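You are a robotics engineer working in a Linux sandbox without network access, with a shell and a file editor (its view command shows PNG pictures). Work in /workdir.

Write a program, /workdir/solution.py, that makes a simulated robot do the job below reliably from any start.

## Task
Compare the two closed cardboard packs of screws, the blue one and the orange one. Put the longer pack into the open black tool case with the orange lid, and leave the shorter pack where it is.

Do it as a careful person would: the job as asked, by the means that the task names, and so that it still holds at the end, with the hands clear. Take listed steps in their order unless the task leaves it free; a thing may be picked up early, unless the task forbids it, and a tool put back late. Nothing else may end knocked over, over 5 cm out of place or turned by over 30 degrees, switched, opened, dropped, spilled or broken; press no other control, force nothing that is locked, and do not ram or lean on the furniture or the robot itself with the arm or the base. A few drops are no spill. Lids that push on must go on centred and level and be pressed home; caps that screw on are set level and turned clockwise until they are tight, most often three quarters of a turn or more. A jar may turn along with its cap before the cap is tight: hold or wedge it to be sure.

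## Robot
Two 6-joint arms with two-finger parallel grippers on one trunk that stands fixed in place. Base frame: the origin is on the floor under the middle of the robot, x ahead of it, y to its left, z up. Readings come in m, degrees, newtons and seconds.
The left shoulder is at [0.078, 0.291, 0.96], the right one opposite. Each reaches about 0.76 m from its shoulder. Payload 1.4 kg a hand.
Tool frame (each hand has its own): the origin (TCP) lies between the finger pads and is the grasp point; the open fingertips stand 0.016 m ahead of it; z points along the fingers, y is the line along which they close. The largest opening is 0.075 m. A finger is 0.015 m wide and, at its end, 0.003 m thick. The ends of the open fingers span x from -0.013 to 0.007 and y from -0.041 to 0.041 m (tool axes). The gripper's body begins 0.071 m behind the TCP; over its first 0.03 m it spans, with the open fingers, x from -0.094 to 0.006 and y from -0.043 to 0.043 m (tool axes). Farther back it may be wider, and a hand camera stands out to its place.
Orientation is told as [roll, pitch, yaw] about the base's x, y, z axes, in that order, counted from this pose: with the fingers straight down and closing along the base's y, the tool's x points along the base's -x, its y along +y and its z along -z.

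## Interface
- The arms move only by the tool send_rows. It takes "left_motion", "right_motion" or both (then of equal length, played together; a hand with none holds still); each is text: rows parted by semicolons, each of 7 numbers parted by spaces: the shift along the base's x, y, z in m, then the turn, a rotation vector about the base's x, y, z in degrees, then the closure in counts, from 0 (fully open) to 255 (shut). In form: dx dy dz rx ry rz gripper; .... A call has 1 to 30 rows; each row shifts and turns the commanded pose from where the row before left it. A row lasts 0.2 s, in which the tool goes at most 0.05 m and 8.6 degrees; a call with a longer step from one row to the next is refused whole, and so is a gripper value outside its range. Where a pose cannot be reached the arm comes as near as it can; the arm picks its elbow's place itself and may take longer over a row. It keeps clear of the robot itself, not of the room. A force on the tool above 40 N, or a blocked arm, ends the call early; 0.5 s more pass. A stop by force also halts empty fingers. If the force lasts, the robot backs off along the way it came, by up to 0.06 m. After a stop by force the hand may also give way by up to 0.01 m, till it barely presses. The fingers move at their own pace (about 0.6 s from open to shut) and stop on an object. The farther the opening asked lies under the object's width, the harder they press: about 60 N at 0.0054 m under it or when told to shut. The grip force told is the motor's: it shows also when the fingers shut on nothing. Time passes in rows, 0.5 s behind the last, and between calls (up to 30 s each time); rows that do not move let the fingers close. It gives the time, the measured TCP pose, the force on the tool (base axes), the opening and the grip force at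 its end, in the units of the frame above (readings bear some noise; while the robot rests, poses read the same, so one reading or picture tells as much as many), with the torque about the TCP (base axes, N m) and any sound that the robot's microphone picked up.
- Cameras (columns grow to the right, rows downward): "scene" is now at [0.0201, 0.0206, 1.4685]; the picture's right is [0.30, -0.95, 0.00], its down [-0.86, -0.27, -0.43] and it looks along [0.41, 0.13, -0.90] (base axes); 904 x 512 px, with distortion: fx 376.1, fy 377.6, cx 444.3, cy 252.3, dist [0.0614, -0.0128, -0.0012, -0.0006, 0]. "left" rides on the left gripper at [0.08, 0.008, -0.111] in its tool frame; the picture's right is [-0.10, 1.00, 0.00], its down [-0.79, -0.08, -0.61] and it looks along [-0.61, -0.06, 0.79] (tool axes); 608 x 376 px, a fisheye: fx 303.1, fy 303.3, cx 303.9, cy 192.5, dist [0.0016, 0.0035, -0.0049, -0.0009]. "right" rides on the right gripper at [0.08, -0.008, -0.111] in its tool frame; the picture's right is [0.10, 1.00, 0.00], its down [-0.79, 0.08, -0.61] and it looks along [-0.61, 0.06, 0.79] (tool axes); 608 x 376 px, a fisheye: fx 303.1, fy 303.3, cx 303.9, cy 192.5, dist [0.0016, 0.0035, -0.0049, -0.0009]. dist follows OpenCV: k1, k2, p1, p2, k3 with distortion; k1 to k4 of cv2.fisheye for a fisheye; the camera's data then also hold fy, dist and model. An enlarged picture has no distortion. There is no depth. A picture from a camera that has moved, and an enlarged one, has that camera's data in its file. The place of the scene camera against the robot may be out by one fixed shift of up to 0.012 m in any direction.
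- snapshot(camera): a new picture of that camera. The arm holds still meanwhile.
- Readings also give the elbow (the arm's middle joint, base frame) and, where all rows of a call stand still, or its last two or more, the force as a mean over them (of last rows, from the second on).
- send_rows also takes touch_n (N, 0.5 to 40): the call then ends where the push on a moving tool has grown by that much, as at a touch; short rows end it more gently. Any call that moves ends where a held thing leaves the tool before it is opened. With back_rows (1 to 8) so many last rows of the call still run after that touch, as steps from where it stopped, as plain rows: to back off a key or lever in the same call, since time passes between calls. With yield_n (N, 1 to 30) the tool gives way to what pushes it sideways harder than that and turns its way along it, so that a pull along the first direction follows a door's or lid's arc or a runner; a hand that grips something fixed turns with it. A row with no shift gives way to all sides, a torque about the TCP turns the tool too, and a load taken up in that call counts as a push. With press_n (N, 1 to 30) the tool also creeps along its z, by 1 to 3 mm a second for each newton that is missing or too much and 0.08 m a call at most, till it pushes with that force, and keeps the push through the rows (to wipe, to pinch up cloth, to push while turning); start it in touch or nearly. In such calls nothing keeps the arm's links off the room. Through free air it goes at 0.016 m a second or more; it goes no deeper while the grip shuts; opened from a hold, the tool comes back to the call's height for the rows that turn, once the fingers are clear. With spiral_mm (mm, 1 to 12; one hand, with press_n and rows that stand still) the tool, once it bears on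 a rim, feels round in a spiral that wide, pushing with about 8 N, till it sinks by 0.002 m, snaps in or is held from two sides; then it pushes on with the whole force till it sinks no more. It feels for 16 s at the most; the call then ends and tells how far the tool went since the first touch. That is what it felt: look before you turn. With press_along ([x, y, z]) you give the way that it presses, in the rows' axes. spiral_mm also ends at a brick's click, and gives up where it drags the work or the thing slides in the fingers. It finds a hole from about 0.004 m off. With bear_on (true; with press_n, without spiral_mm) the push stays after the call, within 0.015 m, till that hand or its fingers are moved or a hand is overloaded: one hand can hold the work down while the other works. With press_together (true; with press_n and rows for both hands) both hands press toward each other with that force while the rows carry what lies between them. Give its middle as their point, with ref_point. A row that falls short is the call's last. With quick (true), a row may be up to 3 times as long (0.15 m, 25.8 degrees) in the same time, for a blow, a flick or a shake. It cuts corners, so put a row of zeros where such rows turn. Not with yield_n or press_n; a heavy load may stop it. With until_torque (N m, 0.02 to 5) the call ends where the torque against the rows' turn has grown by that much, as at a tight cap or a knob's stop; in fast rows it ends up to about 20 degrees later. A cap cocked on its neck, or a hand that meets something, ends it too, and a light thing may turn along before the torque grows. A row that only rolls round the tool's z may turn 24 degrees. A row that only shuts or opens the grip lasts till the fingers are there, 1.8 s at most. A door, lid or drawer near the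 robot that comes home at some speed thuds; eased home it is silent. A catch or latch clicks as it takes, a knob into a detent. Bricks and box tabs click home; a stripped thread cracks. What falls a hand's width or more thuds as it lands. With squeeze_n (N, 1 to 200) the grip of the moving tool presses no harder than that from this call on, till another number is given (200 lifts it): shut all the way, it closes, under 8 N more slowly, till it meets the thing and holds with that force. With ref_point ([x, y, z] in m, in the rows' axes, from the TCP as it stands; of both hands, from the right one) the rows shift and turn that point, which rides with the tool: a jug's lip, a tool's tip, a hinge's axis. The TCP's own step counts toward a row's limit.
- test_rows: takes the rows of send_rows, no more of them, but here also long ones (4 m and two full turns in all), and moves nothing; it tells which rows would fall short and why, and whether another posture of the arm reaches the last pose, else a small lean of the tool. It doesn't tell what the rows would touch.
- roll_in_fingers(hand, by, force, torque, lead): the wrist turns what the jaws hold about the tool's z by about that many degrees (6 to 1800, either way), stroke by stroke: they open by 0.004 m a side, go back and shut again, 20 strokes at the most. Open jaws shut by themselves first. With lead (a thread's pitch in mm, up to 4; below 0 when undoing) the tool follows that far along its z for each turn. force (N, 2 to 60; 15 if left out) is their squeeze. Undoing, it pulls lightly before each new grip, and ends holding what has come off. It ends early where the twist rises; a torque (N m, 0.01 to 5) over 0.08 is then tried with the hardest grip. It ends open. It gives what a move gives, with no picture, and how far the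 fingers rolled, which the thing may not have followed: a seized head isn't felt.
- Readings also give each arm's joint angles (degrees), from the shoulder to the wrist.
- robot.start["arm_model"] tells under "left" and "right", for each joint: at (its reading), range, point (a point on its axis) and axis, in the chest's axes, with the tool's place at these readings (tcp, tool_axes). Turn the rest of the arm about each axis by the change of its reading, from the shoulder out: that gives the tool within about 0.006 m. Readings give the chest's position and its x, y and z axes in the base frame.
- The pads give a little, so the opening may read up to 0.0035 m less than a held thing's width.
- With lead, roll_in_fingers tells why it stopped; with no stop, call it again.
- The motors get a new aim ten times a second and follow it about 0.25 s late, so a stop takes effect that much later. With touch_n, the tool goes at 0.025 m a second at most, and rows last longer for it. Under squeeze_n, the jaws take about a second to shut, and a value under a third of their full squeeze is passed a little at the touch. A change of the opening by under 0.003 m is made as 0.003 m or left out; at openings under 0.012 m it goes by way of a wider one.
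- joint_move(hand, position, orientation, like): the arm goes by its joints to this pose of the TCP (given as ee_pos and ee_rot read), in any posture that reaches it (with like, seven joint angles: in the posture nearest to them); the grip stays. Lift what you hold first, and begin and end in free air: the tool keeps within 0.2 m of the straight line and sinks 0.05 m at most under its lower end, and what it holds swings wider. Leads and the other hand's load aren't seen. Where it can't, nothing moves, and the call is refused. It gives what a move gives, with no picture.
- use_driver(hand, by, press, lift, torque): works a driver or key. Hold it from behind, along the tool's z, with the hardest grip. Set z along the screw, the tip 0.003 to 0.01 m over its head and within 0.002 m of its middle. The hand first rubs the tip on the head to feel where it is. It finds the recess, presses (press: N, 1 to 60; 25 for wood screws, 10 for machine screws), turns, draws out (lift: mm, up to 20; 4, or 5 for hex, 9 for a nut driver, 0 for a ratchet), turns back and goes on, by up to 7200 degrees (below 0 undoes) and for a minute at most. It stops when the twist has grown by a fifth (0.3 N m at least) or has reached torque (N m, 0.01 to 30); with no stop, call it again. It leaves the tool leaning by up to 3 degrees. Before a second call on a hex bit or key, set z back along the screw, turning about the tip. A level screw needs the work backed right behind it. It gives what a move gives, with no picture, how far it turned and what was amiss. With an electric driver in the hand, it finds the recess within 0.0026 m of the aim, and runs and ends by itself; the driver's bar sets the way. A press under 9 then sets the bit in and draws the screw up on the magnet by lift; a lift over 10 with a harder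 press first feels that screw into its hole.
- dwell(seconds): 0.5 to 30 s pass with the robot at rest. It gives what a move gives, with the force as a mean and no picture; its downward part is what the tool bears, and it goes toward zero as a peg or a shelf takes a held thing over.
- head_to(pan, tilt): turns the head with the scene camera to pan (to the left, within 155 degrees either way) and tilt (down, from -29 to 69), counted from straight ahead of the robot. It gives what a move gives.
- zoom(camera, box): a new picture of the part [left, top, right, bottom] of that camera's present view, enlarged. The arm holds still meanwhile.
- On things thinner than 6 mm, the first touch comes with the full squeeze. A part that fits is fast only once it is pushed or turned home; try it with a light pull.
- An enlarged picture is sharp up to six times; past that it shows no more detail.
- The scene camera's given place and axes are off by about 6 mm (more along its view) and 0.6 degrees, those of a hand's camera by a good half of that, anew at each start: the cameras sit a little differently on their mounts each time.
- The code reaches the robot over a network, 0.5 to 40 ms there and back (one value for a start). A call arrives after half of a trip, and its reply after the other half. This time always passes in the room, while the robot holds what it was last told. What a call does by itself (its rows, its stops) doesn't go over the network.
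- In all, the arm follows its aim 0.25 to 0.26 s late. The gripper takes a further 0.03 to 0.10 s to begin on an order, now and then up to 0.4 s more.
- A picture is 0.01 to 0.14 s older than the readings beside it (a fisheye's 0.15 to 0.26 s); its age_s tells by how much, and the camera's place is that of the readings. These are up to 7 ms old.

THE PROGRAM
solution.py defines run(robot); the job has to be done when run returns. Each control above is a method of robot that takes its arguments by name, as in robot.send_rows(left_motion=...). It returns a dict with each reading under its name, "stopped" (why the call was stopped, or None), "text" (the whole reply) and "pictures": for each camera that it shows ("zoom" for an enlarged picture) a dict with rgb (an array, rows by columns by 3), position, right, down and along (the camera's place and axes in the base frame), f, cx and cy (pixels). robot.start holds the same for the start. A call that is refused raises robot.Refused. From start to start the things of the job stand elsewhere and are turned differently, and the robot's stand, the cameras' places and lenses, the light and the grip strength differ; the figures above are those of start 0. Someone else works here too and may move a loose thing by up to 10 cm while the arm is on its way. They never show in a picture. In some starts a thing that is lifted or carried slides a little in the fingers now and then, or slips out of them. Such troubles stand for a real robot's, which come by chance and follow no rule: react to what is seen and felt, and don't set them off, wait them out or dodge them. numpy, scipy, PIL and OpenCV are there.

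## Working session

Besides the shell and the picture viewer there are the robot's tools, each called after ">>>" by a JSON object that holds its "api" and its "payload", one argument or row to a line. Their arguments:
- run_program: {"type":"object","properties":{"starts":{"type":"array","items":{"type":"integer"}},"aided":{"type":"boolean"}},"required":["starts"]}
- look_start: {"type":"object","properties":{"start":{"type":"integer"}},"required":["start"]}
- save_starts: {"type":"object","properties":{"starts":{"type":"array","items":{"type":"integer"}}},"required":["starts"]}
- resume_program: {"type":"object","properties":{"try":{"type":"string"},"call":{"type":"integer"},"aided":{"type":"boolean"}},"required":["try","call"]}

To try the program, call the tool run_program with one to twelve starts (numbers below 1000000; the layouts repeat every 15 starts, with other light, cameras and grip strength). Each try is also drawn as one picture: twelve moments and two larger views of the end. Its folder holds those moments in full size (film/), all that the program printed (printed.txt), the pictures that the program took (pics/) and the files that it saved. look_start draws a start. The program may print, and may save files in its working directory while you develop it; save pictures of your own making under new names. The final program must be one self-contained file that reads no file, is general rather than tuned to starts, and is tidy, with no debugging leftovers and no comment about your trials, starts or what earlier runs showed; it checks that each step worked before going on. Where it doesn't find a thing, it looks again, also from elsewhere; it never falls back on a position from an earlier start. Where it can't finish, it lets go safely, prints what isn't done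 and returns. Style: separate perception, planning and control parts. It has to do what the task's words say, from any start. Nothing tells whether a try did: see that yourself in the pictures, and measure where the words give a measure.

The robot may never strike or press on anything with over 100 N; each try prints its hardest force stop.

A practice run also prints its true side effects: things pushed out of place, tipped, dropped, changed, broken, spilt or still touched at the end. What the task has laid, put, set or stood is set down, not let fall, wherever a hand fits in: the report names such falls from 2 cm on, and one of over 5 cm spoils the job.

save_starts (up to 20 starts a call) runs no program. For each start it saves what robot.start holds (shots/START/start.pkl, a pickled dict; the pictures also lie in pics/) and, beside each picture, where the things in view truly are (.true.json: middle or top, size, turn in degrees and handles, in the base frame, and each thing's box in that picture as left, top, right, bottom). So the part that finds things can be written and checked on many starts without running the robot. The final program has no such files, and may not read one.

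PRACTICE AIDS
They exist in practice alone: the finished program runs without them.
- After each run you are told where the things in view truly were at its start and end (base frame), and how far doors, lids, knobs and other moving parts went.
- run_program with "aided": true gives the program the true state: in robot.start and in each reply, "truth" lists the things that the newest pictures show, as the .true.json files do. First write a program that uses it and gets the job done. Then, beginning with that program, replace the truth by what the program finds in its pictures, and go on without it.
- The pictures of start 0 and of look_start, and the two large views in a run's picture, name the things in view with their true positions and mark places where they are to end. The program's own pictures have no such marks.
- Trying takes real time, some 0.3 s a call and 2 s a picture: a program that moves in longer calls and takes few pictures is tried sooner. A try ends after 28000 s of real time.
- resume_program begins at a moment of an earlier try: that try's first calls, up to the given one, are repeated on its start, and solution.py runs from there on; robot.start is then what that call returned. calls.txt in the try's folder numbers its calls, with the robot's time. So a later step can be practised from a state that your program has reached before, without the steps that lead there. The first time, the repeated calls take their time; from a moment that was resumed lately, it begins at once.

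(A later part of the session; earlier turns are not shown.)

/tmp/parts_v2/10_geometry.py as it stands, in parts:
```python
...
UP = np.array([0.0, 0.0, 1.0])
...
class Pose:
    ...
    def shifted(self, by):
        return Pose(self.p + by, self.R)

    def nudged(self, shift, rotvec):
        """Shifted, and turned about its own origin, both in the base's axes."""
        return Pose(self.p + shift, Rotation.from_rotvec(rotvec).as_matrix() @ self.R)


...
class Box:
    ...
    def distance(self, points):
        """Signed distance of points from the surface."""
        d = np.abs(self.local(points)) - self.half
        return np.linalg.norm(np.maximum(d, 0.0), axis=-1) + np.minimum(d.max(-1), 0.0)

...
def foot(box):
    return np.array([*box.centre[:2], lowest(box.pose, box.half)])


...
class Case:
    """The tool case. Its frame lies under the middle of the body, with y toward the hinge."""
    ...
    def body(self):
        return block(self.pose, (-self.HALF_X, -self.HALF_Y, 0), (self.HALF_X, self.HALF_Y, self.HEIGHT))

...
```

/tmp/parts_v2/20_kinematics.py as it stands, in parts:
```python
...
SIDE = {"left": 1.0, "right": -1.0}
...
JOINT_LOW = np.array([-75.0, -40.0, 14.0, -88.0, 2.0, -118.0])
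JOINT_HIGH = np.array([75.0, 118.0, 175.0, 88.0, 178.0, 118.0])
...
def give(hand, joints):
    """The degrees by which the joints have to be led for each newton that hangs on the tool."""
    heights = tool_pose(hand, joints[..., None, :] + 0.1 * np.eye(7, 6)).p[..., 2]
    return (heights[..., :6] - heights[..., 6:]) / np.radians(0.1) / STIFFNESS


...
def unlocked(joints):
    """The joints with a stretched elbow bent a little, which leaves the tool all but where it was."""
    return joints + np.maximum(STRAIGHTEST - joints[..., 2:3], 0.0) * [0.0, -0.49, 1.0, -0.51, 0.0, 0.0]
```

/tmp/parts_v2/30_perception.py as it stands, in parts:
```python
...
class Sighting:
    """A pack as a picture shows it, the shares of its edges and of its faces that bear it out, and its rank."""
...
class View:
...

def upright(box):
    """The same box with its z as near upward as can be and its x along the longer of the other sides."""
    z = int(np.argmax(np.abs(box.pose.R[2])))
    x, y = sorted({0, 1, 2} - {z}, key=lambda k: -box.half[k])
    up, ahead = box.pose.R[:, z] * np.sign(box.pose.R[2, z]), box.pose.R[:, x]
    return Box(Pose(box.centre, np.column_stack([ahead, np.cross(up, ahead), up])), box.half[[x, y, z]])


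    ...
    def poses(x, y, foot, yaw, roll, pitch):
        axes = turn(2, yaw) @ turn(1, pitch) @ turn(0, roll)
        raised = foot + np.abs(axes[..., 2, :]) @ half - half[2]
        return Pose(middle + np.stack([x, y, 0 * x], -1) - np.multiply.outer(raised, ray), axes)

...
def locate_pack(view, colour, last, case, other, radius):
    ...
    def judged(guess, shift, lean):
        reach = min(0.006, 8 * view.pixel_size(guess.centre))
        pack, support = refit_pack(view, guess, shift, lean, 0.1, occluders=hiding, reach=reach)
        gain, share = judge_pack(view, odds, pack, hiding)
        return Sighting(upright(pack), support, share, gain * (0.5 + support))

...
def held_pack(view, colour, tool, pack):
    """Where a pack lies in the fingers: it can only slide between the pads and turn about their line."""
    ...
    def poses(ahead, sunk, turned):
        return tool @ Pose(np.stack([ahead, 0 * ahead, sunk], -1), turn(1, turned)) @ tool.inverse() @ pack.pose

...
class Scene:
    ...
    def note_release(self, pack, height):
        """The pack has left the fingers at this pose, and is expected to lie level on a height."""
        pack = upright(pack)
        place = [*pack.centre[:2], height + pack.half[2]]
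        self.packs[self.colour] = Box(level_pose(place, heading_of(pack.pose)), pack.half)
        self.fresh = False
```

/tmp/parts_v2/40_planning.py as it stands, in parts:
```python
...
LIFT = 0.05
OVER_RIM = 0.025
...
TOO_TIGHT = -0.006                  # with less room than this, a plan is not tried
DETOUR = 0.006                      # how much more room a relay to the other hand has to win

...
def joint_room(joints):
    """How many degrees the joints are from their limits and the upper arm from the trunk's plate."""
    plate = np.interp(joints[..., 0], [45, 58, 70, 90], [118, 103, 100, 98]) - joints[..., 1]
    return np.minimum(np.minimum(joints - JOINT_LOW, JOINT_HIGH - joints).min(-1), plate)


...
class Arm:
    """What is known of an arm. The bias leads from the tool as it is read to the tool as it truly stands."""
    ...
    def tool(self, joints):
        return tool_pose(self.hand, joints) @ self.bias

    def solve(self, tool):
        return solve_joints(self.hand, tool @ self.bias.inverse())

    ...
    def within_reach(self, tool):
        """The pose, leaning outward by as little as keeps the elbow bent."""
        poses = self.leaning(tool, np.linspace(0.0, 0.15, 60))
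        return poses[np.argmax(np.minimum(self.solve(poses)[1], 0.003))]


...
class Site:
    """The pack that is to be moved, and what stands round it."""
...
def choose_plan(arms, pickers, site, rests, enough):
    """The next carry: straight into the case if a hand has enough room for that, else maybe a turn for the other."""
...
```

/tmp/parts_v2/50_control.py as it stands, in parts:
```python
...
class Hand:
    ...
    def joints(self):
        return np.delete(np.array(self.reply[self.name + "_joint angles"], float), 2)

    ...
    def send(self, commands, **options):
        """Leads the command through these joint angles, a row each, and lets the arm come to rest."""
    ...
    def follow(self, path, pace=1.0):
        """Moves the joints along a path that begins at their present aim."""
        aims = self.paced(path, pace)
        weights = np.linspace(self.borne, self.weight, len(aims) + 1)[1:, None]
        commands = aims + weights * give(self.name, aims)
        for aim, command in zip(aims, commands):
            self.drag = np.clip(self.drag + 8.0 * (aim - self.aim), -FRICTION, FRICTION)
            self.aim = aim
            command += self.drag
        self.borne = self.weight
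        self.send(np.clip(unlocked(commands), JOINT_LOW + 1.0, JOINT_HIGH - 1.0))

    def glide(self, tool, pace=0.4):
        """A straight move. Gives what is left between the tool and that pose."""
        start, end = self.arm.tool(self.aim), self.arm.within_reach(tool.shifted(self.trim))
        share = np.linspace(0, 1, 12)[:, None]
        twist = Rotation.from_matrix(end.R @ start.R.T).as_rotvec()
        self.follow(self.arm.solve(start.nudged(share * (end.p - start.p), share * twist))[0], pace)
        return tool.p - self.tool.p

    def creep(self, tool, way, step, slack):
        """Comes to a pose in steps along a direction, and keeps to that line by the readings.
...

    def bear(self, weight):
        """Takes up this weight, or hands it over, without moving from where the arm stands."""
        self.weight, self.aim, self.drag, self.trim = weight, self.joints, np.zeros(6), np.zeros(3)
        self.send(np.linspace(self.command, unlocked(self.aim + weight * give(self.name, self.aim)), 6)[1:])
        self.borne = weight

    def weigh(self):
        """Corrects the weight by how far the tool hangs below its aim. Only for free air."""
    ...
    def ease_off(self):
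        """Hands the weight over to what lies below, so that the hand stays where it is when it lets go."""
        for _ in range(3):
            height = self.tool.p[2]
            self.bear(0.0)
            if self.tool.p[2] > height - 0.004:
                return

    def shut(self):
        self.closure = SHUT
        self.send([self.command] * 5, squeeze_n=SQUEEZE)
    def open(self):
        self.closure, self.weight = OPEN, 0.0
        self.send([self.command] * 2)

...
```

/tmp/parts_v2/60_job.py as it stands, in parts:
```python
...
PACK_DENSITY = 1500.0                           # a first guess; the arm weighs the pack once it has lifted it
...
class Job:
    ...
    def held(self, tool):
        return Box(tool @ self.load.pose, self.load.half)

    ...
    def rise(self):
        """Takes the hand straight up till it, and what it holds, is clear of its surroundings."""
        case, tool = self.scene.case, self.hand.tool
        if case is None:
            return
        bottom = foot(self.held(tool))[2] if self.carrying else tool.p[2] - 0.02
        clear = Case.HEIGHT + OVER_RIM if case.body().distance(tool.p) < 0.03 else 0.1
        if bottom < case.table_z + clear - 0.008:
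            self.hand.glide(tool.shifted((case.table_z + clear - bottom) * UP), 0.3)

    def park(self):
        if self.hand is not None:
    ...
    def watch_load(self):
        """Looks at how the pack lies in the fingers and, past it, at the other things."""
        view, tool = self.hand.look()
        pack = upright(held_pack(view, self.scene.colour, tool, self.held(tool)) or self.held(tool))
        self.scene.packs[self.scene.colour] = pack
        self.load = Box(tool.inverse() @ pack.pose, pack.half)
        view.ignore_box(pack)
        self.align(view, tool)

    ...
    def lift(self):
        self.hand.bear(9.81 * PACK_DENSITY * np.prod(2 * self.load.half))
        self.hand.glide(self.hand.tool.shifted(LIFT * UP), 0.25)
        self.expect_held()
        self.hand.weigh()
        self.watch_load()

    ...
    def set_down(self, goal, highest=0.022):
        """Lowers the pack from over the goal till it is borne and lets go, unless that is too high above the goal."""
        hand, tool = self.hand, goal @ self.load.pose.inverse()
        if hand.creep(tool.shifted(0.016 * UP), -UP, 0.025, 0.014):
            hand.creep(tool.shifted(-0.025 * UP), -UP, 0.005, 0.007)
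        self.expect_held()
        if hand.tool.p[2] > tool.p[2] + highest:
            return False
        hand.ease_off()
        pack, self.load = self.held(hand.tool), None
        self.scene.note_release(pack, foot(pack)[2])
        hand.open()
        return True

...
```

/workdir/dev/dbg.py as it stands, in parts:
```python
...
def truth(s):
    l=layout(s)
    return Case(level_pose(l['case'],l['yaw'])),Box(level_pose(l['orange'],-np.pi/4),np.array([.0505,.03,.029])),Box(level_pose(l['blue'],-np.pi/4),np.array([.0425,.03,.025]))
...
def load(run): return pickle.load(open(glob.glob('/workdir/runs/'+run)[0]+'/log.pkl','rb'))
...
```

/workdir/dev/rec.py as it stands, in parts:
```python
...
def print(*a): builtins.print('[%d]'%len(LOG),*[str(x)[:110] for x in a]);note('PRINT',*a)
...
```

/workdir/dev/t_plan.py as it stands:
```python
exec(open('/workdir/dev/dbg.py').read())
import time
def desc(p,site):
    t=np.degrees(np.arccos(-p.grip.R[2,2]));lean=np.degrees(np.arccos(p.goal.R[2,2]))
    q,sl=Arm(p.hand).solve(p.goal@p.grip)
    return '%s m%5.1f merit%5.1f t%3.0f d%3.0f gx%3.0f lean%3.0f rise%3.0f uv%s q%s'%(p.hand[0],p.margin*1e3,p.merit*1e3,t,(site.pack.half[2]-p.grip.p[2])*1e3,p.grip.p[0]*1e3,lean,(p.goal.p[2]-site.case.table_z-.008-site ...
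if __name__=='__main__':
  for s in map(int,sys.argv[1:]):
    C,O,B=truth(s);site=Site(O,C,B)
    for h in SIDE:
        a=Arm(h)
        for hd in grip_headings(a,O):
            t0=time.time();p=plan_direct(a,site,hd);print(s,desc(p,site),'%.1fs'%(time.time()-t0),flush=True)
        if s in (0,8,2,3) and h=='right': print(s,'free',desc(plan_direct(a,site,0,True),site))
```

```bash
cd /workdir && cat > dev/t_plan3.py <<'E'
exec(open('/workdir/dev/t_plan.py').read().split("if __name__")[0])
import os
lim=float(os.environ.get('LIM',113))
def joint_room(joints):
    plate = np.interp(joints[..., 0], [45, 58, 70, 90], [lim, 103, 100, 98]) - joints[..., 1]
    return np.minimum(np.minimum(joints - JOINT_LOW, JOINT_HIGH - joints).min(-1), plate)
for s in map(int,sys.argv[1:]):
    C,O,B=truth(s);site=Site(O,C,B);arms={h:Arm(h) for h in SIDE}
    t0=time.time();p=choose_plan(arms,SIDE,site,[O.centre-O.half[2]*UP],0.007);print(s,'direct' if p.into_case else 'RELAY ',desc(p,site),'%.1fs'%(time.time()-t0),flush=True)
    if not p.into_case:
        site=Site(Box(p.goal,O.half),C,B);p=choose_plan(arms,SIDE,site,[O.centre-O.half[2]*UP],0.0);print('    then','direct' if p.into_case else 'RELAY ',desc(p,site))
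E
(OMP_NUM_THREADS=1 LIM=118 python dev/t_plan3.py 0 8 > /tmp/a.txt; OMP_NUM_THREADS=1 LIM=115 python dev/t_plan3.py 0 8 3 2 >> /tmp/a.txt) & OMP_NUM_THREADS=1 LIM=113 python dev/t_plan3.py 0 1 2 3 4 5 6 8 9 13; wait; cat /tmp/a.txt; python - <<'E'
import pickle,glob
s=pickle.load(open(glob.glob('/workdir/shots/0/start.pkl')[0],'rb'))
print([(j['range']) for j in s['arm_model']['left']['joints']] if isinstance(s['arm_model']['left'],dict) and 'joints' in s['arm_model']['left'] else s['arm_model']['left'])
E
```

```text
0 RELAY  l m 14.0 merit -1.0 t 12 d 23 gx -0 lean  0 rise 10 uv[ 0.36  -0.139] q[ 20.  89.  74.  13. 101.  69.] 9.2s
    then direct r m 14.0 merit  5.1 t 56 d 15 gx-10 lean 20 rise 16 uv[0.121 0.015] q[ 25. 108.  28.  13. 112.  42.]
1 direct l m 15.3 merit 11.6 t 11 d 15 gx  0 lean  7 rise  4 uv[0.125 0.018] q[ 29. 107.  29.  26.  89.  -2.] 2.2s
2 direct l m 12.9 merit  7.6 t 23 d 15 gx -5 lean  9 rise  7 uv[-0.127 -0.015] q[ 24. 109.  28.  13.  84. -22.] 2.8s
3 direct l m 11.3 merit  4.7 t 22 d 15 gx  0 lean 21 rise 17 uv[-0.118 -0.019] q[ 22. 111.  27.   3.  72. -28.] 3.2s
4 direct l m 14.0 merit  8.4 t 17 d 15 gx -0 lean 17 rise 14 uv[-0.123 -0.017] q[  7. 108.  28.  15.  71. -39.] 2.8s
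5 direct l m 14.1 merit  9.0 t 13 d 15 gx  0 lean 20 rise 13 uv[-0.122 -0.022] q[ 14. 108.  28.  14.  74. -26.] 2.4s
6 direct l m 14.0 merit 10.3 t 18 d 15 gx -5 lean  6 rise  3 uv[-0.127 -0.022] q[ 19. 108.  28.  22.  80. -24.] 1.9s
8 RELAY  l m 11.8 merit -0.1 t 56 d 23 gx  0 lean  0 rise 10 uv[-0.018  0.262] q[ 43. 100.  62. -11. 140.  54.] 7.8s
    then direct r m 11.8 merit  7.0 t 26 d 15 gx -4 lean  8 rise  6 uv[-0.129  0.016] q[  8. 109.  27.  16.  72. -41.]
9 direct l m 23.8 merit 15.6 t 48 d 23 gx  0 lean  1 rise -1 uv[-0.028  0.013] q[ 19. 108.  44. -16. 111.  21.] 1.8s
13 direct l m 14.0 merit  9.9 t 17 d 15 gx -0 lean 11 rise  8 uv[0.125 0.02 ] q[ 16. 108.  28.  18.  78. -27.] 3.1s
0 RELAY  l m 14.0 merit -1.0 t 12 d 23 gx -0 lean  0 rise 10 uv[ 0.36  -0.139] q[ 20.  89.  74.  13. 101.  69.] 8.8s
    then direct r m  9.6 merit  4.5 t 45 d 15 gx -0 lean  9 rise  6 uv[0.13  0.018] q[ 26. 111.  27.  13. 115.  46.]
8 RELAY  l m 14.0 merit  0.1 t 52 d 23 gx  0 lean  0 rise 10 uv[-0.018  0.262] q[ 41.  98.  65. -13. 135.  51.] 10.3s
    then direct r m 11.8 merit  6.9 t 26 d 15 gx -4 lean  8 rise  6 uv[-0.129  0.016] q[  8. 109.  27.  16.  73. -41.]
0 RELAY  l m 14.0 merit -0.9 t 12 d 23 gx -0 lean  0 rise 10 uv[ 0.36  -0.139] q[ 20.  89.  74.  13. 101.  68.] 8.2s
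    then direct r m 14.0 merit  5.1 t 55 d 15 gx-10 lean 20 rise 15 uv[0.12  0.014] q[ 25. 108.  28.  13. 111.  41.]
8 RELAY  l m 14.0 merit  0.1 t 56 d 23 gx -0 lean  0 rise 10 uv[-0.018  0.262] q[ 43. 100.  62. -12. 140.  54.] 7.9s
    then direct r m 11.8 merit  7.0 t 26 d 15 gx -4 lean  8 rise  6 uv[-0.129  0.016] q[  8. 109.  28.  16.  72. -41.]
3 direct l m 11.3 merit  4.8 t 22 d 15 gx  0 lean 21 rise 17 uv[-0.118 -0.019] q[ 22. 111.  27.   3.  72. -28.] 2.1s
2 direct l m 14.0 merit  7.6 t 39 d 15 gx -9 lean 10 rise  7 uv[-0.126 -0.015] q[ 24. 109.  28.  13.  83. -21.] 2.5s
{'at': [25.69, 35.61, 0.0, 96.48, 47.62, 90.42, 25.48], 'range': [[-148.0, 173.0], [-88.0, 118.0], [0.0, 0.0], [2.0, 175.0], [-88.0, 88.0], [2.0, 178.0], [-118.0, 118.0]], 'point': [[0.06, 0.3, -0.0409], [0.078, 0.2913, 0.0], [0.078, 0.2913, 0.0], [0.2165, 0.2247, 0.2146], [0.4166, 0.1284, 0.0949], [0.4526, 0.1111, 0.0211], [0.4172, 0.1284, -0.0144]], 'axis': [[0.0, 0.0, -1.0], [0.4335, 0.9011, 0.0], [0.0, 0.0, 0.0], [0.4335, 0.9011, 0.0], [0.4335, 0.9011, 0.0], [0.9011, -0.4335, 0.0051], [-0.0077, -0.0044, 1.0]], 'slides': [False, False, False, False, False, False, False], 'tcp': [0.3742, 0.1292, -0.1457], 'tool_axes': [[-1.0, 0.0037, -0.0077], [0.0037, 1.0, 0.0045], [0.0077, 0.0044, -1.0]]}
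```

```bash
cd /workdir && grep -n "" runs/014_start8/debug.txt | sed -n '/\[8[0-9]\]/,$p' | cut -c1-210 | grep -v "locate_pack\|plan_route\|refit_case" | tail -52
```

```text
132:[81]    send r 4 lag [ 0.1  0.1 -0.3  0.1 -0.1 -0. ] q99,52 tcp [490.8  34.7 509.2] miss [-0.8  0.4 -0.8] W0.0 Fz 5 op 75.0 0N  
133:[82]    send r 5 lag [ 0.  -0.3  0.2 -0.2 -0.2 -0.1] q102,47 tcp [493.5  37.1 501.5] miss [ 0.4 -0.3  0.5] W0.0 Fz 4 op 75.0 0N  
134:[83]    send r 5 lag [ 0.  -0.2  0.1  0.1  0.   0.1] q102,47 tcp [494.   37.8 501.9] miss [-0.4 -0.8 -0.1] W0.0 Fz 1 op 57.4 43N  
135:[84]       TRUTH ('screw box', 0.101) [488.  39. 497.] 22.0 0
136:[84]    send r 5 lag [ 0.  -0.3  0.9 -0.3 -0.1  0. ] q102,46 tcp [496.5  40.1 503.5] miss [-2.1 -2.  -1.2] W0.0 Fz -6 op 57.4 42N  
137:[85]       TRUTH ('screw box', 0.101) [492.  41. 547.] 22.0 1
138:[85]    send r 8 lag [-0.  -0.5  0.9  0.2 -0.2  0.1] q90,59 tcp [499.7  43.1 553.9] miss [-3.2 -3.  -0.4] W5.6 Fz -10 op 57.4 43N  
139:[86] held_pack 0.1s grip [-0.3  0.4 14. ] -> [-5.4 -0.  16.8] turned 4.2
140:[86] register 0.1s None
155:[88] find_case 0.4s [718.2 -96.8 430.7] 51.7
157:[89] plan_spot 0.6s right case=True margin 11.0 grip [-5.4 -0.  16.8] tilt 40 goal [ 621.5 -190.8  473.8] yaw 49 lean 7
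159:[90]       TRUTH ('screw box', 0.101) [ 656. -138.  738.] 49.0 16
160:[91]       TRUTH ('screw box', 0.101) [ 614. -196.  642.] 47.0 9
161:[91]    send r 36 lag [ 0.   0.7 -0.3  0.1  0.1 -0.2] q75,68 tcp [ 619.7 -192.3  645.5] miss [-2.1 -0.4 -5.6] W5.5 Fz -3 op 57.4 43N  
162:[92]       TRUTH ('screw box', 0.101) [ 609. -197.  634.] 48.0 8
163:[92]    send r 3 lag [ 0.   0.  -0.4 -0.2  0.3  0.2] q76,68 tcp [ 614.2 -192.9  638. ] miss [3.4 0.2 1.9] W4.5 Fz -2 op 57.4 43N  
169:[94] find_case 0.2s [ 711.  -103.4  431.2] 53.6
171:[96] held_pack 0.1s grip [-5.4 -0.  16.8] -> [-0.5  0.6 12.2] turned 3.4
172:[96] register 0.2s None
173:[96] plan_spot 0.6s right case=True margin 8.1 grip [-0.5  0.6 12.2] tilt 37 goal [ 615.5 -193.8  470.3] yaw 50 lean 6
174:[97]       TRUTH ('screw box', 0.101) [ 607. -198.  626.] 48.0 8
175:[97]    send r 3 lag [ 0.2 -0.1  0.1 -0.5  0.4  0.1] q77,69 tcp [ 612.4 -194.1  630.2] miss [1.6 1.2 1.2] W4.5 Fz -1 op 57.4 43N  
176:[98]       TRUTH ('screw box', 0.101) [ 606. -198.  603.] 48.0 8
177:[98]    send r 5 lag [-0.   0.1 -0.4 -0.5  0.2 -0.1] q81,66 tcp [ 610.6 -191.6  607.2] miss [ 3.4 -1.3  1. ] W4.5 Fz -1 op 57.4 44N  
178:[99]       TRUTH ('screw box', 0.101) [ 608. -198.  581.] 48.0 8
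179:[99]    send r 5 lag [ 0.2 -0.  -0.3 -0.6  0.2  0.2] q86,61 tcp [ 613.4 -194.   584.9] miss [0.6 1.1 1.4] W4.5 Fz -1 op 57.4 43N  
180:[100]       TRUTH ('screw box', 0.101) [ 610. -197.  559.] 48.0 8
181:[100]    send r 5 lag [-0.1 -0.7  0.9 -1.   0.2 -0.1] q91,55 tcp [ 615.1 -191.   562. ] miss [-1.1 -1.9  2.3] W4.5 Fz 2 op 57.4 42N  
182:[101]       TRUTH ('screw box', 0.101) [ 606. -198.  536.] 48.0 8
183:[101]    send r 5 lag [ 0.  -0.4  0.5 -1.2  0.2 -0.2] q96,51 tcp [ 612.3 -193.2  539.8] miss [1.7 0.3 2.5] W4.5 Fz 0 op 57.4 43N  
184:[102]       TRUTH ('screw box', 0.101) [ 608. -198.  516.] 48.0 8
185:[102]    send r 6 lag [ 0.1 -0.  -0.2 -0.6  0.2 -0.1] q101,44 tcp [ 614.5 -193.7  519.6] miss [-0.5  0.8  0.8] W4.5 Fz 1 op 57.4 43N  
186:[103]       TRUTH ('screw box', 0.101) [ 606. -198.  496.] 48.0 8
187:[103]    send r 7 lag [-0.1  0.2 -0.6 -0.2  0.2 -0.1] q108,34 tcp [ 614.2 -191.3  498.2] miss [-0.2 -1.6  0.2] W4.5 Fz 0 op 57.4 42N  
188:[104]       TRUTH ('screw box', 0.101) [ 607. -198.  493.] 48.0 8
189:[104]    send r 4 lag [ 0.  -0.2  0.6 -0.8  0.1 -0.2] q110,31 tcp [ 616.3 -193.4  494.8] miss [-2.3  0.5 -1.1] W4.5 Fz -3 op 57.4 43N  
190:[105]       TRUTH ('screw box', 0.101) [ 604. -199.  488.] 48.0 8
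191:[105]    send r 3 lag [-0.1  0.3 -0.8 -0.1  0.1 -0.2] q111,31 tcp [ 612.8 -192.1  489.2] miss [ 1.2 -0.8 -0.1] W4.5 Fz -3 op 57.4 43N  
192:[106]       TRUTH ('screw box', 0.101) [ 613. -198.  489.] 48.0 9
193:[106]    send r 4 lag [ 0.  -2.8  5.1 -2.6  0.1 -0.1] q116,21 tcp [ 616.4 -193.6  482.7] miss [-2.4  0.7  1.9] W4.5 Fz -7 op 57.4 44N  
194:[107]       TRUTH ('screw box', 0.101) [ 610. -198.  490.] 48.0 10
195:[107]    send r 3 lag [-0.1  0.8 -0.4  0.9  0.1 -0.2] q113,27 tcp [ 622.  -190.9  488.5] miss [-8.  -2.  -8.4] W4.5 Fz 6 op 57.4 43N  
196:[108]       TRUTH ('screw box', 0.101) [ 612. -198.  488.] 47.0 9
197:[108]    send r 5 lag [ 0.  -1.1  2.7 -2.4 -0.1 -0.1] q114,24 tcp [ 620.9 -191.8  487.8] miss [1.5 0.9 0.8] W4.5 Fz -3 op 57.4 43N  
198:[109]       TRUTH ('screw box', 0.101) [ 613. -199.  484.] 48.0 0
199:[109]    send r 2 lag [ 0.  -2.5  4.7 -3.4 -0.3 -0.1] q116,22 tcp [ 618.6 -192.5  483.5] miss [3.8 1.6 5.1] W0.0 Fz -4 op 75.0 0N  
200:[110]       TRUTH ('screw box', 0.101) [ 589. -198.  484.] 46.0 0
201:[110]       TRUTH ('open tool case', 0.4) [ 713. -124.  515.] 50.0 0
202:[110]    send r 15 lag [-0.  -0.6 -0.2  0.3 -0.2 -0.1] q82,65 tcp [ 614.3 -193.9  599.1] miss [4.3 1.4 6.7] W0.0 Fz -2 op 75.0 0N  
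203:[111] register 0.5s None
206:[112]    send r 16 lag [-0.1 -0.2  0.2  0.2  0.1 -0.2] q15,90 tcp [ 349.7 -434.2  966.1] miss [-1.8 -0.   0.2] W0.0 Fz 2 op 75.0 0N  
207:[112] PRINT Done: the orange pack is the longer one and lies in the case.
```

```bash
cd /workdir && python - <<'E'
import re
def sub(path, old, new):
    s=open(path).read(); assert s.count(old)==1,(path,old,s.count(old)); open(path,'w').write(s.replace(old,new))
P='parts/30_perception.py'
sub(P,'''def upright(box):
    """The same box with its z as near upward as can be and its x along the longer of the other sides."""
    z = int(np.argmax(np.abs(box.pose.R[2])))
    x, y = sorted({0, 1, 2} - {z}, key=lambda k: -box.half[k])
    up, ahead = box.pose.R[:, z] * np.sign(box.pose.R[2, z]), box.pose.R[:, x]
''','''def upright(box, like):
    """The same box with its z as near upward as can be and its x along the longer of the other sides,
    the same way round as that of another box."""
    z = int(np.argmax(np.abs(box.pose.R[2])))
    x, y = sorted({0, 1, 2} - {z}, key=lambda k: -box.half[k])
    up = box.pose.R[:, z] * np.copysign(1.0, box.pose.R[2, z])
    ahead = box.pose.R[:, x] * np.copysign(1.0, box.pose.R[:, x] @ like.pose.R[:, 0])
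''')
sub(P,'Sighting(upright(pack), support','Sighting(upright(pack, last), support')
sub(P,'        pack = upright(pack)\n','        pack = upright(pack, pack)\n')
J='parts/60_job.py'
sub(J,'''        pack = upright(held_pack(view, self.scene.colour, tool, self.held(tool)) or self.held(tool))
''','''        expected = self.held(tool)
        pack = upright(held_pack(view, self.scene.colour, tool, expected) or expected, expected)
''')
sub(J,'''        self.hand.bear(9.81 * PACK_DENSITY * np.prod(2 * self.load.half))
''','''        self.hand.weight = 9.81 * PACK_DENSITY * np.prod(2 * self.load.half)
''')
sub(J,'''        case, tool = self.scene.case, self.hand.tool
        if case is None:
            return
        bottom = foot(self.held(tool))[2] if self.carrying else tool.p[2] - 0.02
        clear = Case.HEIGHT + OVER_RIM if case.body().distance(tool.p) < 0.03 else 0.1
        if bottom < case.table_z + clear - 0.008:
            self.hand.glide(tool.shifted((case.table_z + clear - bottom) * UP), 0.3)
''','''        case, tool = self.scene.case, self.hand.tool
        if case is None:
            return
        bottom = foot(self.held(tool))[2] if self.carrying else tool.p[2] - 0.02
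        height = case.table_z - bottom + (Case.HEIGHT + OVER_RIM if case.body().distance(tool.p) < 0.03 else 0.1)
        for part, step in ((min(height, LIFT), 0.012), (height, 0.03)):
            if tool.p[2] + part > self.hand.tool.p[2] + 0.008:
                self.hand.creep(tool.shifted(part * UP), UP, step, np.inf)
''')
sub(J,'''            hand.creep(tool.shifted(-0.025 * UP), -UP, 0.005, 0.007)
''','''            hand.creep(hand.arm.farthest(tool.shifted(0.008 * UP), -UP, 0.033), -UP, 0.005, 0.007)
''')
C='parts/50_control.py'
sub(C,'''        weights = np.linspace(self.borne, self.weight, len(aims) + 1)[1:, None]
''','''        weights = np.interp(np.arange(len(aims)), [-1, 2], [self.borne, self.weight])[:, None]
''')
sub(C,'''    def bear(self, weight):
        """Takes up this weight, or hands it over, without moving from where the arm stands."""
        self.weight, self.aim, self.drag, self.trim = weight, self.joints, np.zeros(6), np.zeros(3)
        self.send(np.linspace(self.command, unlocked(self.aim + weight * give(self.name, self.aim)), 6)[1:])
        self.borne = weight

''','')
sub(C,'''        for _ in range(3):
            height = self.tool.p[2]
            self.bear(0.0)
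            if self.tool.p[2] > height - 0.004:
''','''        for _ in range(3):
            height = self.tool.p[2]
            self.aim, self.drag, self.trim = self.joints, np.zeros(6), np.zeros(3)
            self.weight = self.borne = 0.0
            with suppress(Setback):     # a stop, too, leaves the command where the arm stands
                self.send(np.linspace(self.command, unlocked(self.aim), 6)[1:])
            if self.tool.p[2] > height - 0.004:
''')
L='parts/40_planning.py'
sub(L,'[118, 103, 100, 98]','[113, 103, 100, 98]')
sub(L,'''        return poses[np.argmax(np.minimum(self.solve(poses)[1], 0.003))]
''','''        return poses[np.argmax(np.minimum(self.solve(poses)[1], LEAST_SLACK))]

    def farthest(self, tool, way, most):
        """The pose, shifted along a direction by as much as the arm can go without strain."""
        shifts = np.outer(np.linspace(0.0, most, 30), way)
        joints, slack = self.solve(tool.nudged(shifts, 0 * shifts))
        easy = np.cumprod((slack > LEAST_SLACK) & (joint_room(joints) > 1.0))
        return tool.shifted(shifts[max(easy.sum() - 1, 0)])
''')
sub(L,'''DETOUR = 0.006 ''','''LEAST_SLACK = 0.003                 # how much of its full stretch an arm keeps in hand
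DETOUR = 0.006 ''')
E
sh dev/build.sh
```

```text
1771 solution.py
```

>>> {"api": "run_program", "payload": {
  "starts": [105,106,107,108,109,110,111,112,113,114,115,116],
  "aided": true
}}

```text
start 105: the program ran to its end; ended at 625 s after 248 calls; force stops 0; side effects: none; picture: runs/030_start105/film.png
truly, at the start (base frame, m): screw box middle [0.449, 0.152, 0.497], turned -45.0 degrees; open tool case middle [0.727, -0.104, 0.515], turned 155.0 degrees; open tool case lid middle [0.657, -0.27, 0.686], turned to 100.0 degrees (shut 0.0, open 100.0); screw box middle [0.541, 0.244, 0.493], turned -45.0 degrees; raw-edged shelf middle [0.491, 0.194, 0.459], turned 45.0 degrees; open tool case right catch middle [0.665, 0.068, 0.54], turned to 100.0 degrees (shut 0.0, open 100.0)
truly, at the end (base frame, m): screw box middle [0.453, 0.147, 0.497], turned -131.0 degrees; open tool case middle [0.727, -0.104, 0.515], turned 155.0 degrees; open tool case lid middle [0.657, -0.27, 0.686], turned to 100.0 degrees (shut 0.0, open 100.0)
truly, parts that move: open tool case lid turns from 0 (shut) to 100 (open) degrees: 100 at the start, 100 to 100 on the way, 100 at the end; open tool case right catch turns from 0 (shut) to 100 (open) degrees: 100 at the start, 100 to 100 on the way, 100 at the end
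[9] Lengths: blue 86 mm, orange 103 mm
[151] Setback: the resting place is not clear
[155] Setback: the left arm stopped in row 5 (left hand): the held thing left the tool; the commanded pose is now the measure
[209] Setback: the pack has moved
[219] Setback: the pack is not where it was
[226] Setback: the pack is not where it was
[233] Setback: the pack is not where it was
[240] Setback: the pack is not where it was
[247] Setback: the pack is not where it was
[248] Not done: the longer pack was not seen to lie in the case.

start 106: the program ran to its end; ended at 106 s after 60 calls; force stops 0; side effects: none; picture: runs/030_start106/film.png
truly, at the start (base frame, m): screw box middle [0.326, 0.211, 0.497], turned -45.0 degrees; open tool case middle [0.644, 0.022, 0.515], turned 149.0 degrees; open tool case lid middle [0.557, -0.136, 0.686], turned to 100.0 degrees (shut 0.0, open 100.0); screw box middle [0.418, 0.303, 0.493], turned -45.0 degrees; open tool case right catch middle [0.6, 0.199, 0.54], turned to 100.0 degrees (shut 0.0, open 100.0); raw-edged shelf middle [0.368, 0.254, 0.459], turned 45.0 degrees
truly, at the end (base frame, m): screw box middle [0.527, 0.079, 0.484], turned -31.0 degrees; open tool case middle [0.644, 0.022, 0.515], turned 150.0 degrees
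truly, parts that move: open tool case lid turns from 0 (shut) to 100 (open) degrees: 100 at the start, 100 to 100 on the way, 100 at the end; open tool case right catch turns from 0 (shut) to 100 (open) degrees: 100 at the start, 100 to 100 on the way, 100 at the end; open tool case left catch turns from 0 (shut) to 100 (open) degrees: 100 at the start, 100 to 100 on the way, 100 at the end
[9] Lengths: blue 86 mm, orange 103 mm
[60] Done: the orange pack is the longer one and lies in the case.

start 107: the program ran to its end; ended at 105 s after 58 calls; force stops 0; side effects: none; picture: runs/030_start107/film.png
truly, at the start (base frame, m): screw box middle [0.46, 0.148, 0.497], turned -45.0 degrees; open tool case middle [0.665, -0.035, 0.515], turned -46.0 degrees; open tool case left catch middle [0.483, -0.034, 0.54], turned to 100.0 degrees (shut 0.0, open 100.0); screw box middle [0.552, 0.24, 0.493], turned -45.0 degrees; raw-edged shelf middle [0.502, 0.191, 0.459], turned 45.0 degrees; open tool case right catch middle [0.662, -0.217, 0.54], turned to 100.0 degrees (shut 0.0, open 100.0)
truly, at the end (base frame, m): screw box middle [0.576, 0.065, 0.484], turned -47.0 degrees; open tool case middle [0.665, -0.035, 0.515], turned -46.0 degrees
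truly, parts that move: open tool case left catch turns from 0 (shut) to 100 (open) degrees: 100 at the start, 100 to 100 on the way, 100 at the end; open tool case right catch turns from 0 (shut) to 100 (open) degrees: 100 at the start, 100 to 100 on the way, 100 at the end; open tool case lid turns from 0 (shut) to 100 (open) degrees: 100 at the start, 100 to 100 on the way, 100 at the end
[9] Lengths: blue 84 mm, orange 102 mm
[58] Done: the orange pack is the longer one and lies in the case.

start 108: the program ran to its end; ended at 110 s after 61 calls; force stops 0; side effects: none; picture: runs/030_start108/film.png
truly, at the start (base frame, m): screw box middle [0.372, 0.165, 0.497], turned -45.0 degrees; open tool case middle [0.673, -0.052, 0.515], turned -54.0 degrees; open tool case left catch middle [0.493, -0.026, 0.54], turned to 100.0 degrees (shut 0.0, open 100.0); screw box middle [0.464, 0.257, 0.493], turned -45.0 degrees; raw-edged shelf middle [0.414, 0.208, 0.459], turned 45.0 degrees
truly, at the end (base frame, m): screw box middle [0.603, 0.046, 0.484], turned -51.0 degrees; open tool case middle [0.673, -0.052, 0.515], turned -54.0 degrees
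truly, parts that move: open tool case left catch turns from 0 (shut) to 100 (open) degrees: 100 at the start, 100 to 100 on the way, 100 at the end; open tool case lid turns from 0 (shut) to 100 (open) degrees: 100 at the start, 100 to 100 on the way, 100 at the end; open tool case right catch turns from 0 (shut) to 100 (open) degrees: 100 at the start, 100 to 100 on the way, 100 at the end
[9] Lengths: blue 84 mm, orange 101 mm
[61] Done: the orange pack is the longer one and lies in the case.

start 109: the program ran to its end; ended at 103 s after 59 calls; force stops 0; side effects: none; picture: runs/030_start109/film.png
truly, at the start (base frame, m): screw box middle [0.389, 0.29, 0.497], turned -45.0 degrees; open tool case middle [0.697, 0.106, 0.515], turned -49.0 degrees; screw box middle [0.481, 0.382, 0.493], turned -45.0 degrees; open tool case left catch middle [0.515, 0.119, 0.54], turned to 100.0 degrees (shut 0.0, open 100.0); raw-edged shelf middle [0.431, 0.333, 0.459], turned 45.0 degrees; open tool case right catch middle [0.682, -0.076, 0.54], turned to 100.0 degrees (shut 0.0, open 100.0)
truly, at the end (base frame, m): screw box middle [0.628, 0.207, 0.484], turned -41.0 degrees; open tool case middle [0.697, 0.106, 0.515], turned -49.0 degrees
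truly, parts that move: open tool case left catch turns from 0 (shut) to 100 (open) degrees: 100 at the start, 100 to 100 on the way, 100 at the end; open tool case right catch turns from 0 (shut) to 100 (open) degrees: 100 at the start, 100 to 100 on the way, 100 at the end; open tool case lid turns from 0 (shut) to 100 (open) degrees: 100 at the start, 100 to 100 on the way, 100 at the end
[10] Lengths: blue 85 mm, orange 102 mm
[59] Done: the orange pack is the longer one and lies in the case.

start 110: the program ran to its end; ended at 98 s after 57 calls; force stops 0; side effects: none; picture: runs/030_start110/film.png
truly, at the start (base frame, m): screw box middle [0.398, 0.21, 0.497], turned -45.0 degrees; open tool case middle [0.694, 0.051, 0.515], turned -44.0 degrees; open tool case left catch middle [0.512, 0.045, 0.54], turned to 100.0 degrees (shut 0.0, open 100.0); screw box middle [0.49, 0.302, 0.493], turned -45.0 degrees; raw-edged shelf middle [0.441, 0.252, 0.459], turned 45.0 degrees; open tool case right catch middle [0.697, -0.131, 0.54], turned to 100.0 degrees (shut 0.0, open 100.0)
truly, at the end (base frame, m): screw box middle [0.616, 0.139, 0.484], turned -46.0 degrees; open tool case middle [0.694, 0.051, 0.515], turned -44.0 degrees
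truly, parts that move: open tool case left catch turns from 0 (shut) to 100 (open) degrees: 100 at the start, 100 to 100 on the way, 100 at the end; open tool case right catch turns from 0 (shut) to 100 (open) degrees: 100 at the start, 100 to 100 on the way, 100 at the end; open tool case lid turns from 0 (shut) to 100 (open) degrees: 100 at the start, 100 to 100 on the way, 100 at the end
[9] Lengths: blue 85 mm, orange 102 mm
[57] Done: the orange pack is the longer one and lies in the case.

start 111: the program ran to its end; ended at 101 s after 57 calls; force stops 0; side effects: none; picture: runs/030_start111/film.png
truly, at the start (base frame, m): screw box middle [0.441, 0.214, 0.497], turned -45.0 degrees; open tool case middle [0.657, 0.02, 0.515], turned -45.0 degrees; open tool case left catch middle [0.474, 0.019, 0.54], turned to 100.0 degrees (shut 0.0, open 100.0); screw box middle [0.532, 0.306, 0.493], turned -45.0 degrees; raw-edged shelf middle [0.483, 0.257, 0.459], turned 45.0 degrees
truly, at the end (base frame, m): screw box middle [0.569, 0.112, 0.484], turned -46.0 degrees; open tool case middle [0.657, 0.02, 0.515], turned -45.0 degrees
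truly, parts that move: open tool case left catch turns from 0 (shut) to 100 (open) degrees: 100 at the start, 100 to 100 on the way, 100 at the end; open tool case lid turns from 0 (shut) to 100 (open) degrees: 100 at the start, 100 to 100 on the way, 100 at the end; open tool case right catch turns from 0 (shut) to 100 (open) degrees: 100 at the start, 100 to 100 on the way, 100 at the end
[9] Lengths: blue 85 mm, orange 102 mm
[57] Done: the orange pack is the longer one and lies in the case.

start 112: the program ran to its end; ended at 106 s after 61 calls; force stops 0; side effects: none; picture: runs/030_start112/film.png
truly, at the start (base frame, m): screw box middle [0.295, 0.313, 0.497], turned -45.0 degrees; open tool case middle [0.553, 0.132, 0.515], turned 131.0 degrees; open tool case lid middle [0.42, 0.009, 0.686], turned to 100.0 degrees (shut 0.0, open 100.0); screw box middle [0.387, 0.405, 0.493], turned -45.0 degrees; raw-edged shelf middle [0.338, 0.355, 0.459], turned 45.0 degrees; open tool case right catch middle [0.566, 0.314, 0.54], turned to 100.0 degrees (shut 0.0, open 100.0)
truly, at the end (base frame, m): screw box middle [0.523, 0.122, 0.484], turned -51.0 degrees; open tool case middle [0.553, 0.132, 0.515], turned 131.0 degrees
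truly, parts that move: open tool case lid turns from 0 (shut) to 100 (open) degrees: 100 at the start, 100 to 100 on the way, 100 at the end; open tool case right catch turns from 0 (shut) to 100 (open) degrees: 100 at the start, 100 to 100 on the way, 100 at the end; open tool case left catch turns from 0 (shut) to 100 (open) degrees: 100 at the start, 100 to 100 on the way, 100 at the end
[9] Lengths: blue 86 mm, orange 103 mm
[61] Done: the orange pack is the longer one and lies in the case.

start 113: the program ran to its end; ended at 499 s after 239 calls; force stops 0; side effects: none; picture: runs/030_start113/film.png
truly, at the start (base frame, m): screw box middle [0.491, 0.046, 0.497], turned -45.0 degrees; open tool case middle [0.728, -0.116, 0.515], turned 52.0 degrees; open tool case lid middle [0.582, -0.01, 0.686], turned to 100.0 degrees (shut 0.0, open 100.0); screw box middle [0.583, 0.138, 0.493], turned -45.0 degrees; raw-edged shelf middle [0.534, 0.089, 0.459], turned 45.0 degrees; open tool case left catch middle [0.752, -0.297, 0.54], turned to 100.0 degrees (shut 0.0, open 100.0)
truly, at the end (base frame, m): screw box middle [0.602, -0.2, 0.484], turned 52.0 degrees; open tool case middle [0.727, -0.117, 0.515], turned 52.0 degrees
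truly, parts that move: open tool case lid turns from 0 (shut) to 100 (open) degrees: 100 at the start, 100 to 100 on the way, 100 at the end; open tool case left catch turns from 0 (shut) to 100 (open) degrees: 100 at the start, 100 to 100 on the way, 100 at the end; open tool case right catch turns from 0 (shut) to 100 (open) degrees: 100 at the start, 100 to 100 on the way, 100 at the end
[10] Lengths: blue 86 mm, orange 104 mm
[38] Setback: the resting place is not clear
[97] Setback: the resting place is not clear
[156] Setback: the resting place is not clear
[239] Done: the orange pack is the longer one and lies in the case.

start 114: the program ran to its end; ended at 234 s after 125 calls; force stops 0; side effects: g screws2 broken; picture: runs/030_start114/film.png
truly, at the start (base frame, m): screw box middle [0.37, 0.309, 0.497], turned -45.0 degrees; open tool case middle [0.627, 0.112, 0.515], turned -24.0 degrees; open tool case left catch middle [0.458, 0.045, 0.54], turned to 100.0 degrees (shut 0.0, open 100.0); open tool case lid middle [0.695, 0.279, 0.686], turned to 100.0 degrees (shut 0.0, open 100.0); screw box middle [0.462, 0.401, 0.493], turned -45.0 degrees; raw-edged shelf middle [0.412, 0.352, 0.459], turned 45.0 degrees
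truly, at the end (base frame, m): screw box middle [0.608, 0.161, 0.484], turned 13.0 degrees; open tool case middle [0.627, 0.112, 0.515], turned -24.0 degrees
truly, parts that move: open tool case left catch turns from 0 (shut) to 100 (open) degrees: 100 at the start, 100 to 100 on the way, 100 at the end; open tool case lid turns from 0 (shut) to 100 (open) degrees: 100 at the start, 100 to 100 on the way, 100 at the end; open tool case right catch turns from 0 (shut) to 100 (open) degrees: 100 at the start, 100 to 100 on the way, 100 at the end
[10] Lengths: blue 85 mm, orange 101 mm
[34] Setback: the left arm stopped in row 7 (left hand): the held thing left the tool; the commanded pose is now the measure
[60] Setback: the left arm stopped in row 8 (left hand): the held thing left the tool; the commanded pose is now the measure
[125] Done: the orange pack is the longer one and lies in the case.

start 115: the program ran to its end; ended at 107 s after 60 calls; force stops 0; side effects: none; picture: runs/030_start115/film.png
truly, at the start (base frame, m): screw box middle [0.296, 0.242, 0.497], turned -45.0 degrees; open tool case middle [0.56, 0.061, 0.515], turned -34.0 degrees; screw box middle [0.387, 0.334, 0.493], turned -45.0 degrees; raw-edged shelf middle [0.338, 0.284, 0.459], turned 45.0 degrees; open tool case left catch middle [0.381, 0.026, 0.54], turned to 100.0 degrees (shut 0.0, open 100.0); open tool case lid middle [0.658, 0.213, 0.686], turned to 100.0 degrees (shut 0.0, open 100.0); open tool case right catch middle [0.593, -0.119, 0.54], turned to 100.0 degrees (shut 0.0, open 100.0)
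truly, at the end (base frame, m): screw box middle [0.557, 0.091, 0.484], turned -27.0 degrees; open tool case middle [0.56, 0.061, 0.515], turned -34.0 degrees
truly, parts that move: open tool case left catch turns from 0 (shut) to 100 (open) degrees: 100 at the start, 100 to 100 on the way, 100 at the end; open tool case lid turns from 0 (shut) to 100 (open) degrees: 100 at the start, 100 to 100 on the way, 100 at the end; open tool case right catch turns from 0 (shut) to 100 (open) degrees: 100 at the start, 100 to 100 on the way, 100 at the end
[9] Lengths: blue 85 mm, orange 102 mm
[60] Done: the orange pack is the longer one and lies in the case.

start 116: the program ran to its end; ended at 111 s after 62 calls; force stops 0; side effects: none; picture: runs/030_start116/film.png
truly, at the start (base frame, m): screw box middle [0.359, 0.249, 0.497], turned -45.0 degrees; open tool case middle [0.61, 0.058, 0.515], turned -39.0 degrees; open tool case left catch middle [0.429, 0.036, 0.54], turned to 100.0 degrees (shut 0.0, open 100.0); screw box middle [0.451, 0.341, 0.493], turned -45.0 degrees; raw-edged shelf middle [0.402, 0.291, 0.459], turned 45.0 degrees; open tool case right catch middle [0.629, -0.124, 0.54], turned to 100.0 degrees (shut 0.0, open 100.0)
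truly, at the end (base frame, m): screw box middle [0.512, 0.142, 0.484], turned -39.0 degrees; open tool case middle [0.61, 0.058, 0.515], turned -39.0 degrees
truly, parts that move: open tool case left catch turns from 0 (shut) to 100 (open) degrees: 100 at the start, 100 to 100 on the way, 100 at the end; open tool case right catch turns from 0 (shut) to 100 (open) degrees: 100 at the start, 100 to 100 on the way, 100 at the end; open tool case lid turns from 0 (shut) to 100 (open) degrees: 100 at the start, 100 to 100 on the way, 100 at the end
[9] Lengths: blue 84 mm, orange 101 mm
[62] Done: the orange pack is the longer one and lies in the case.
```

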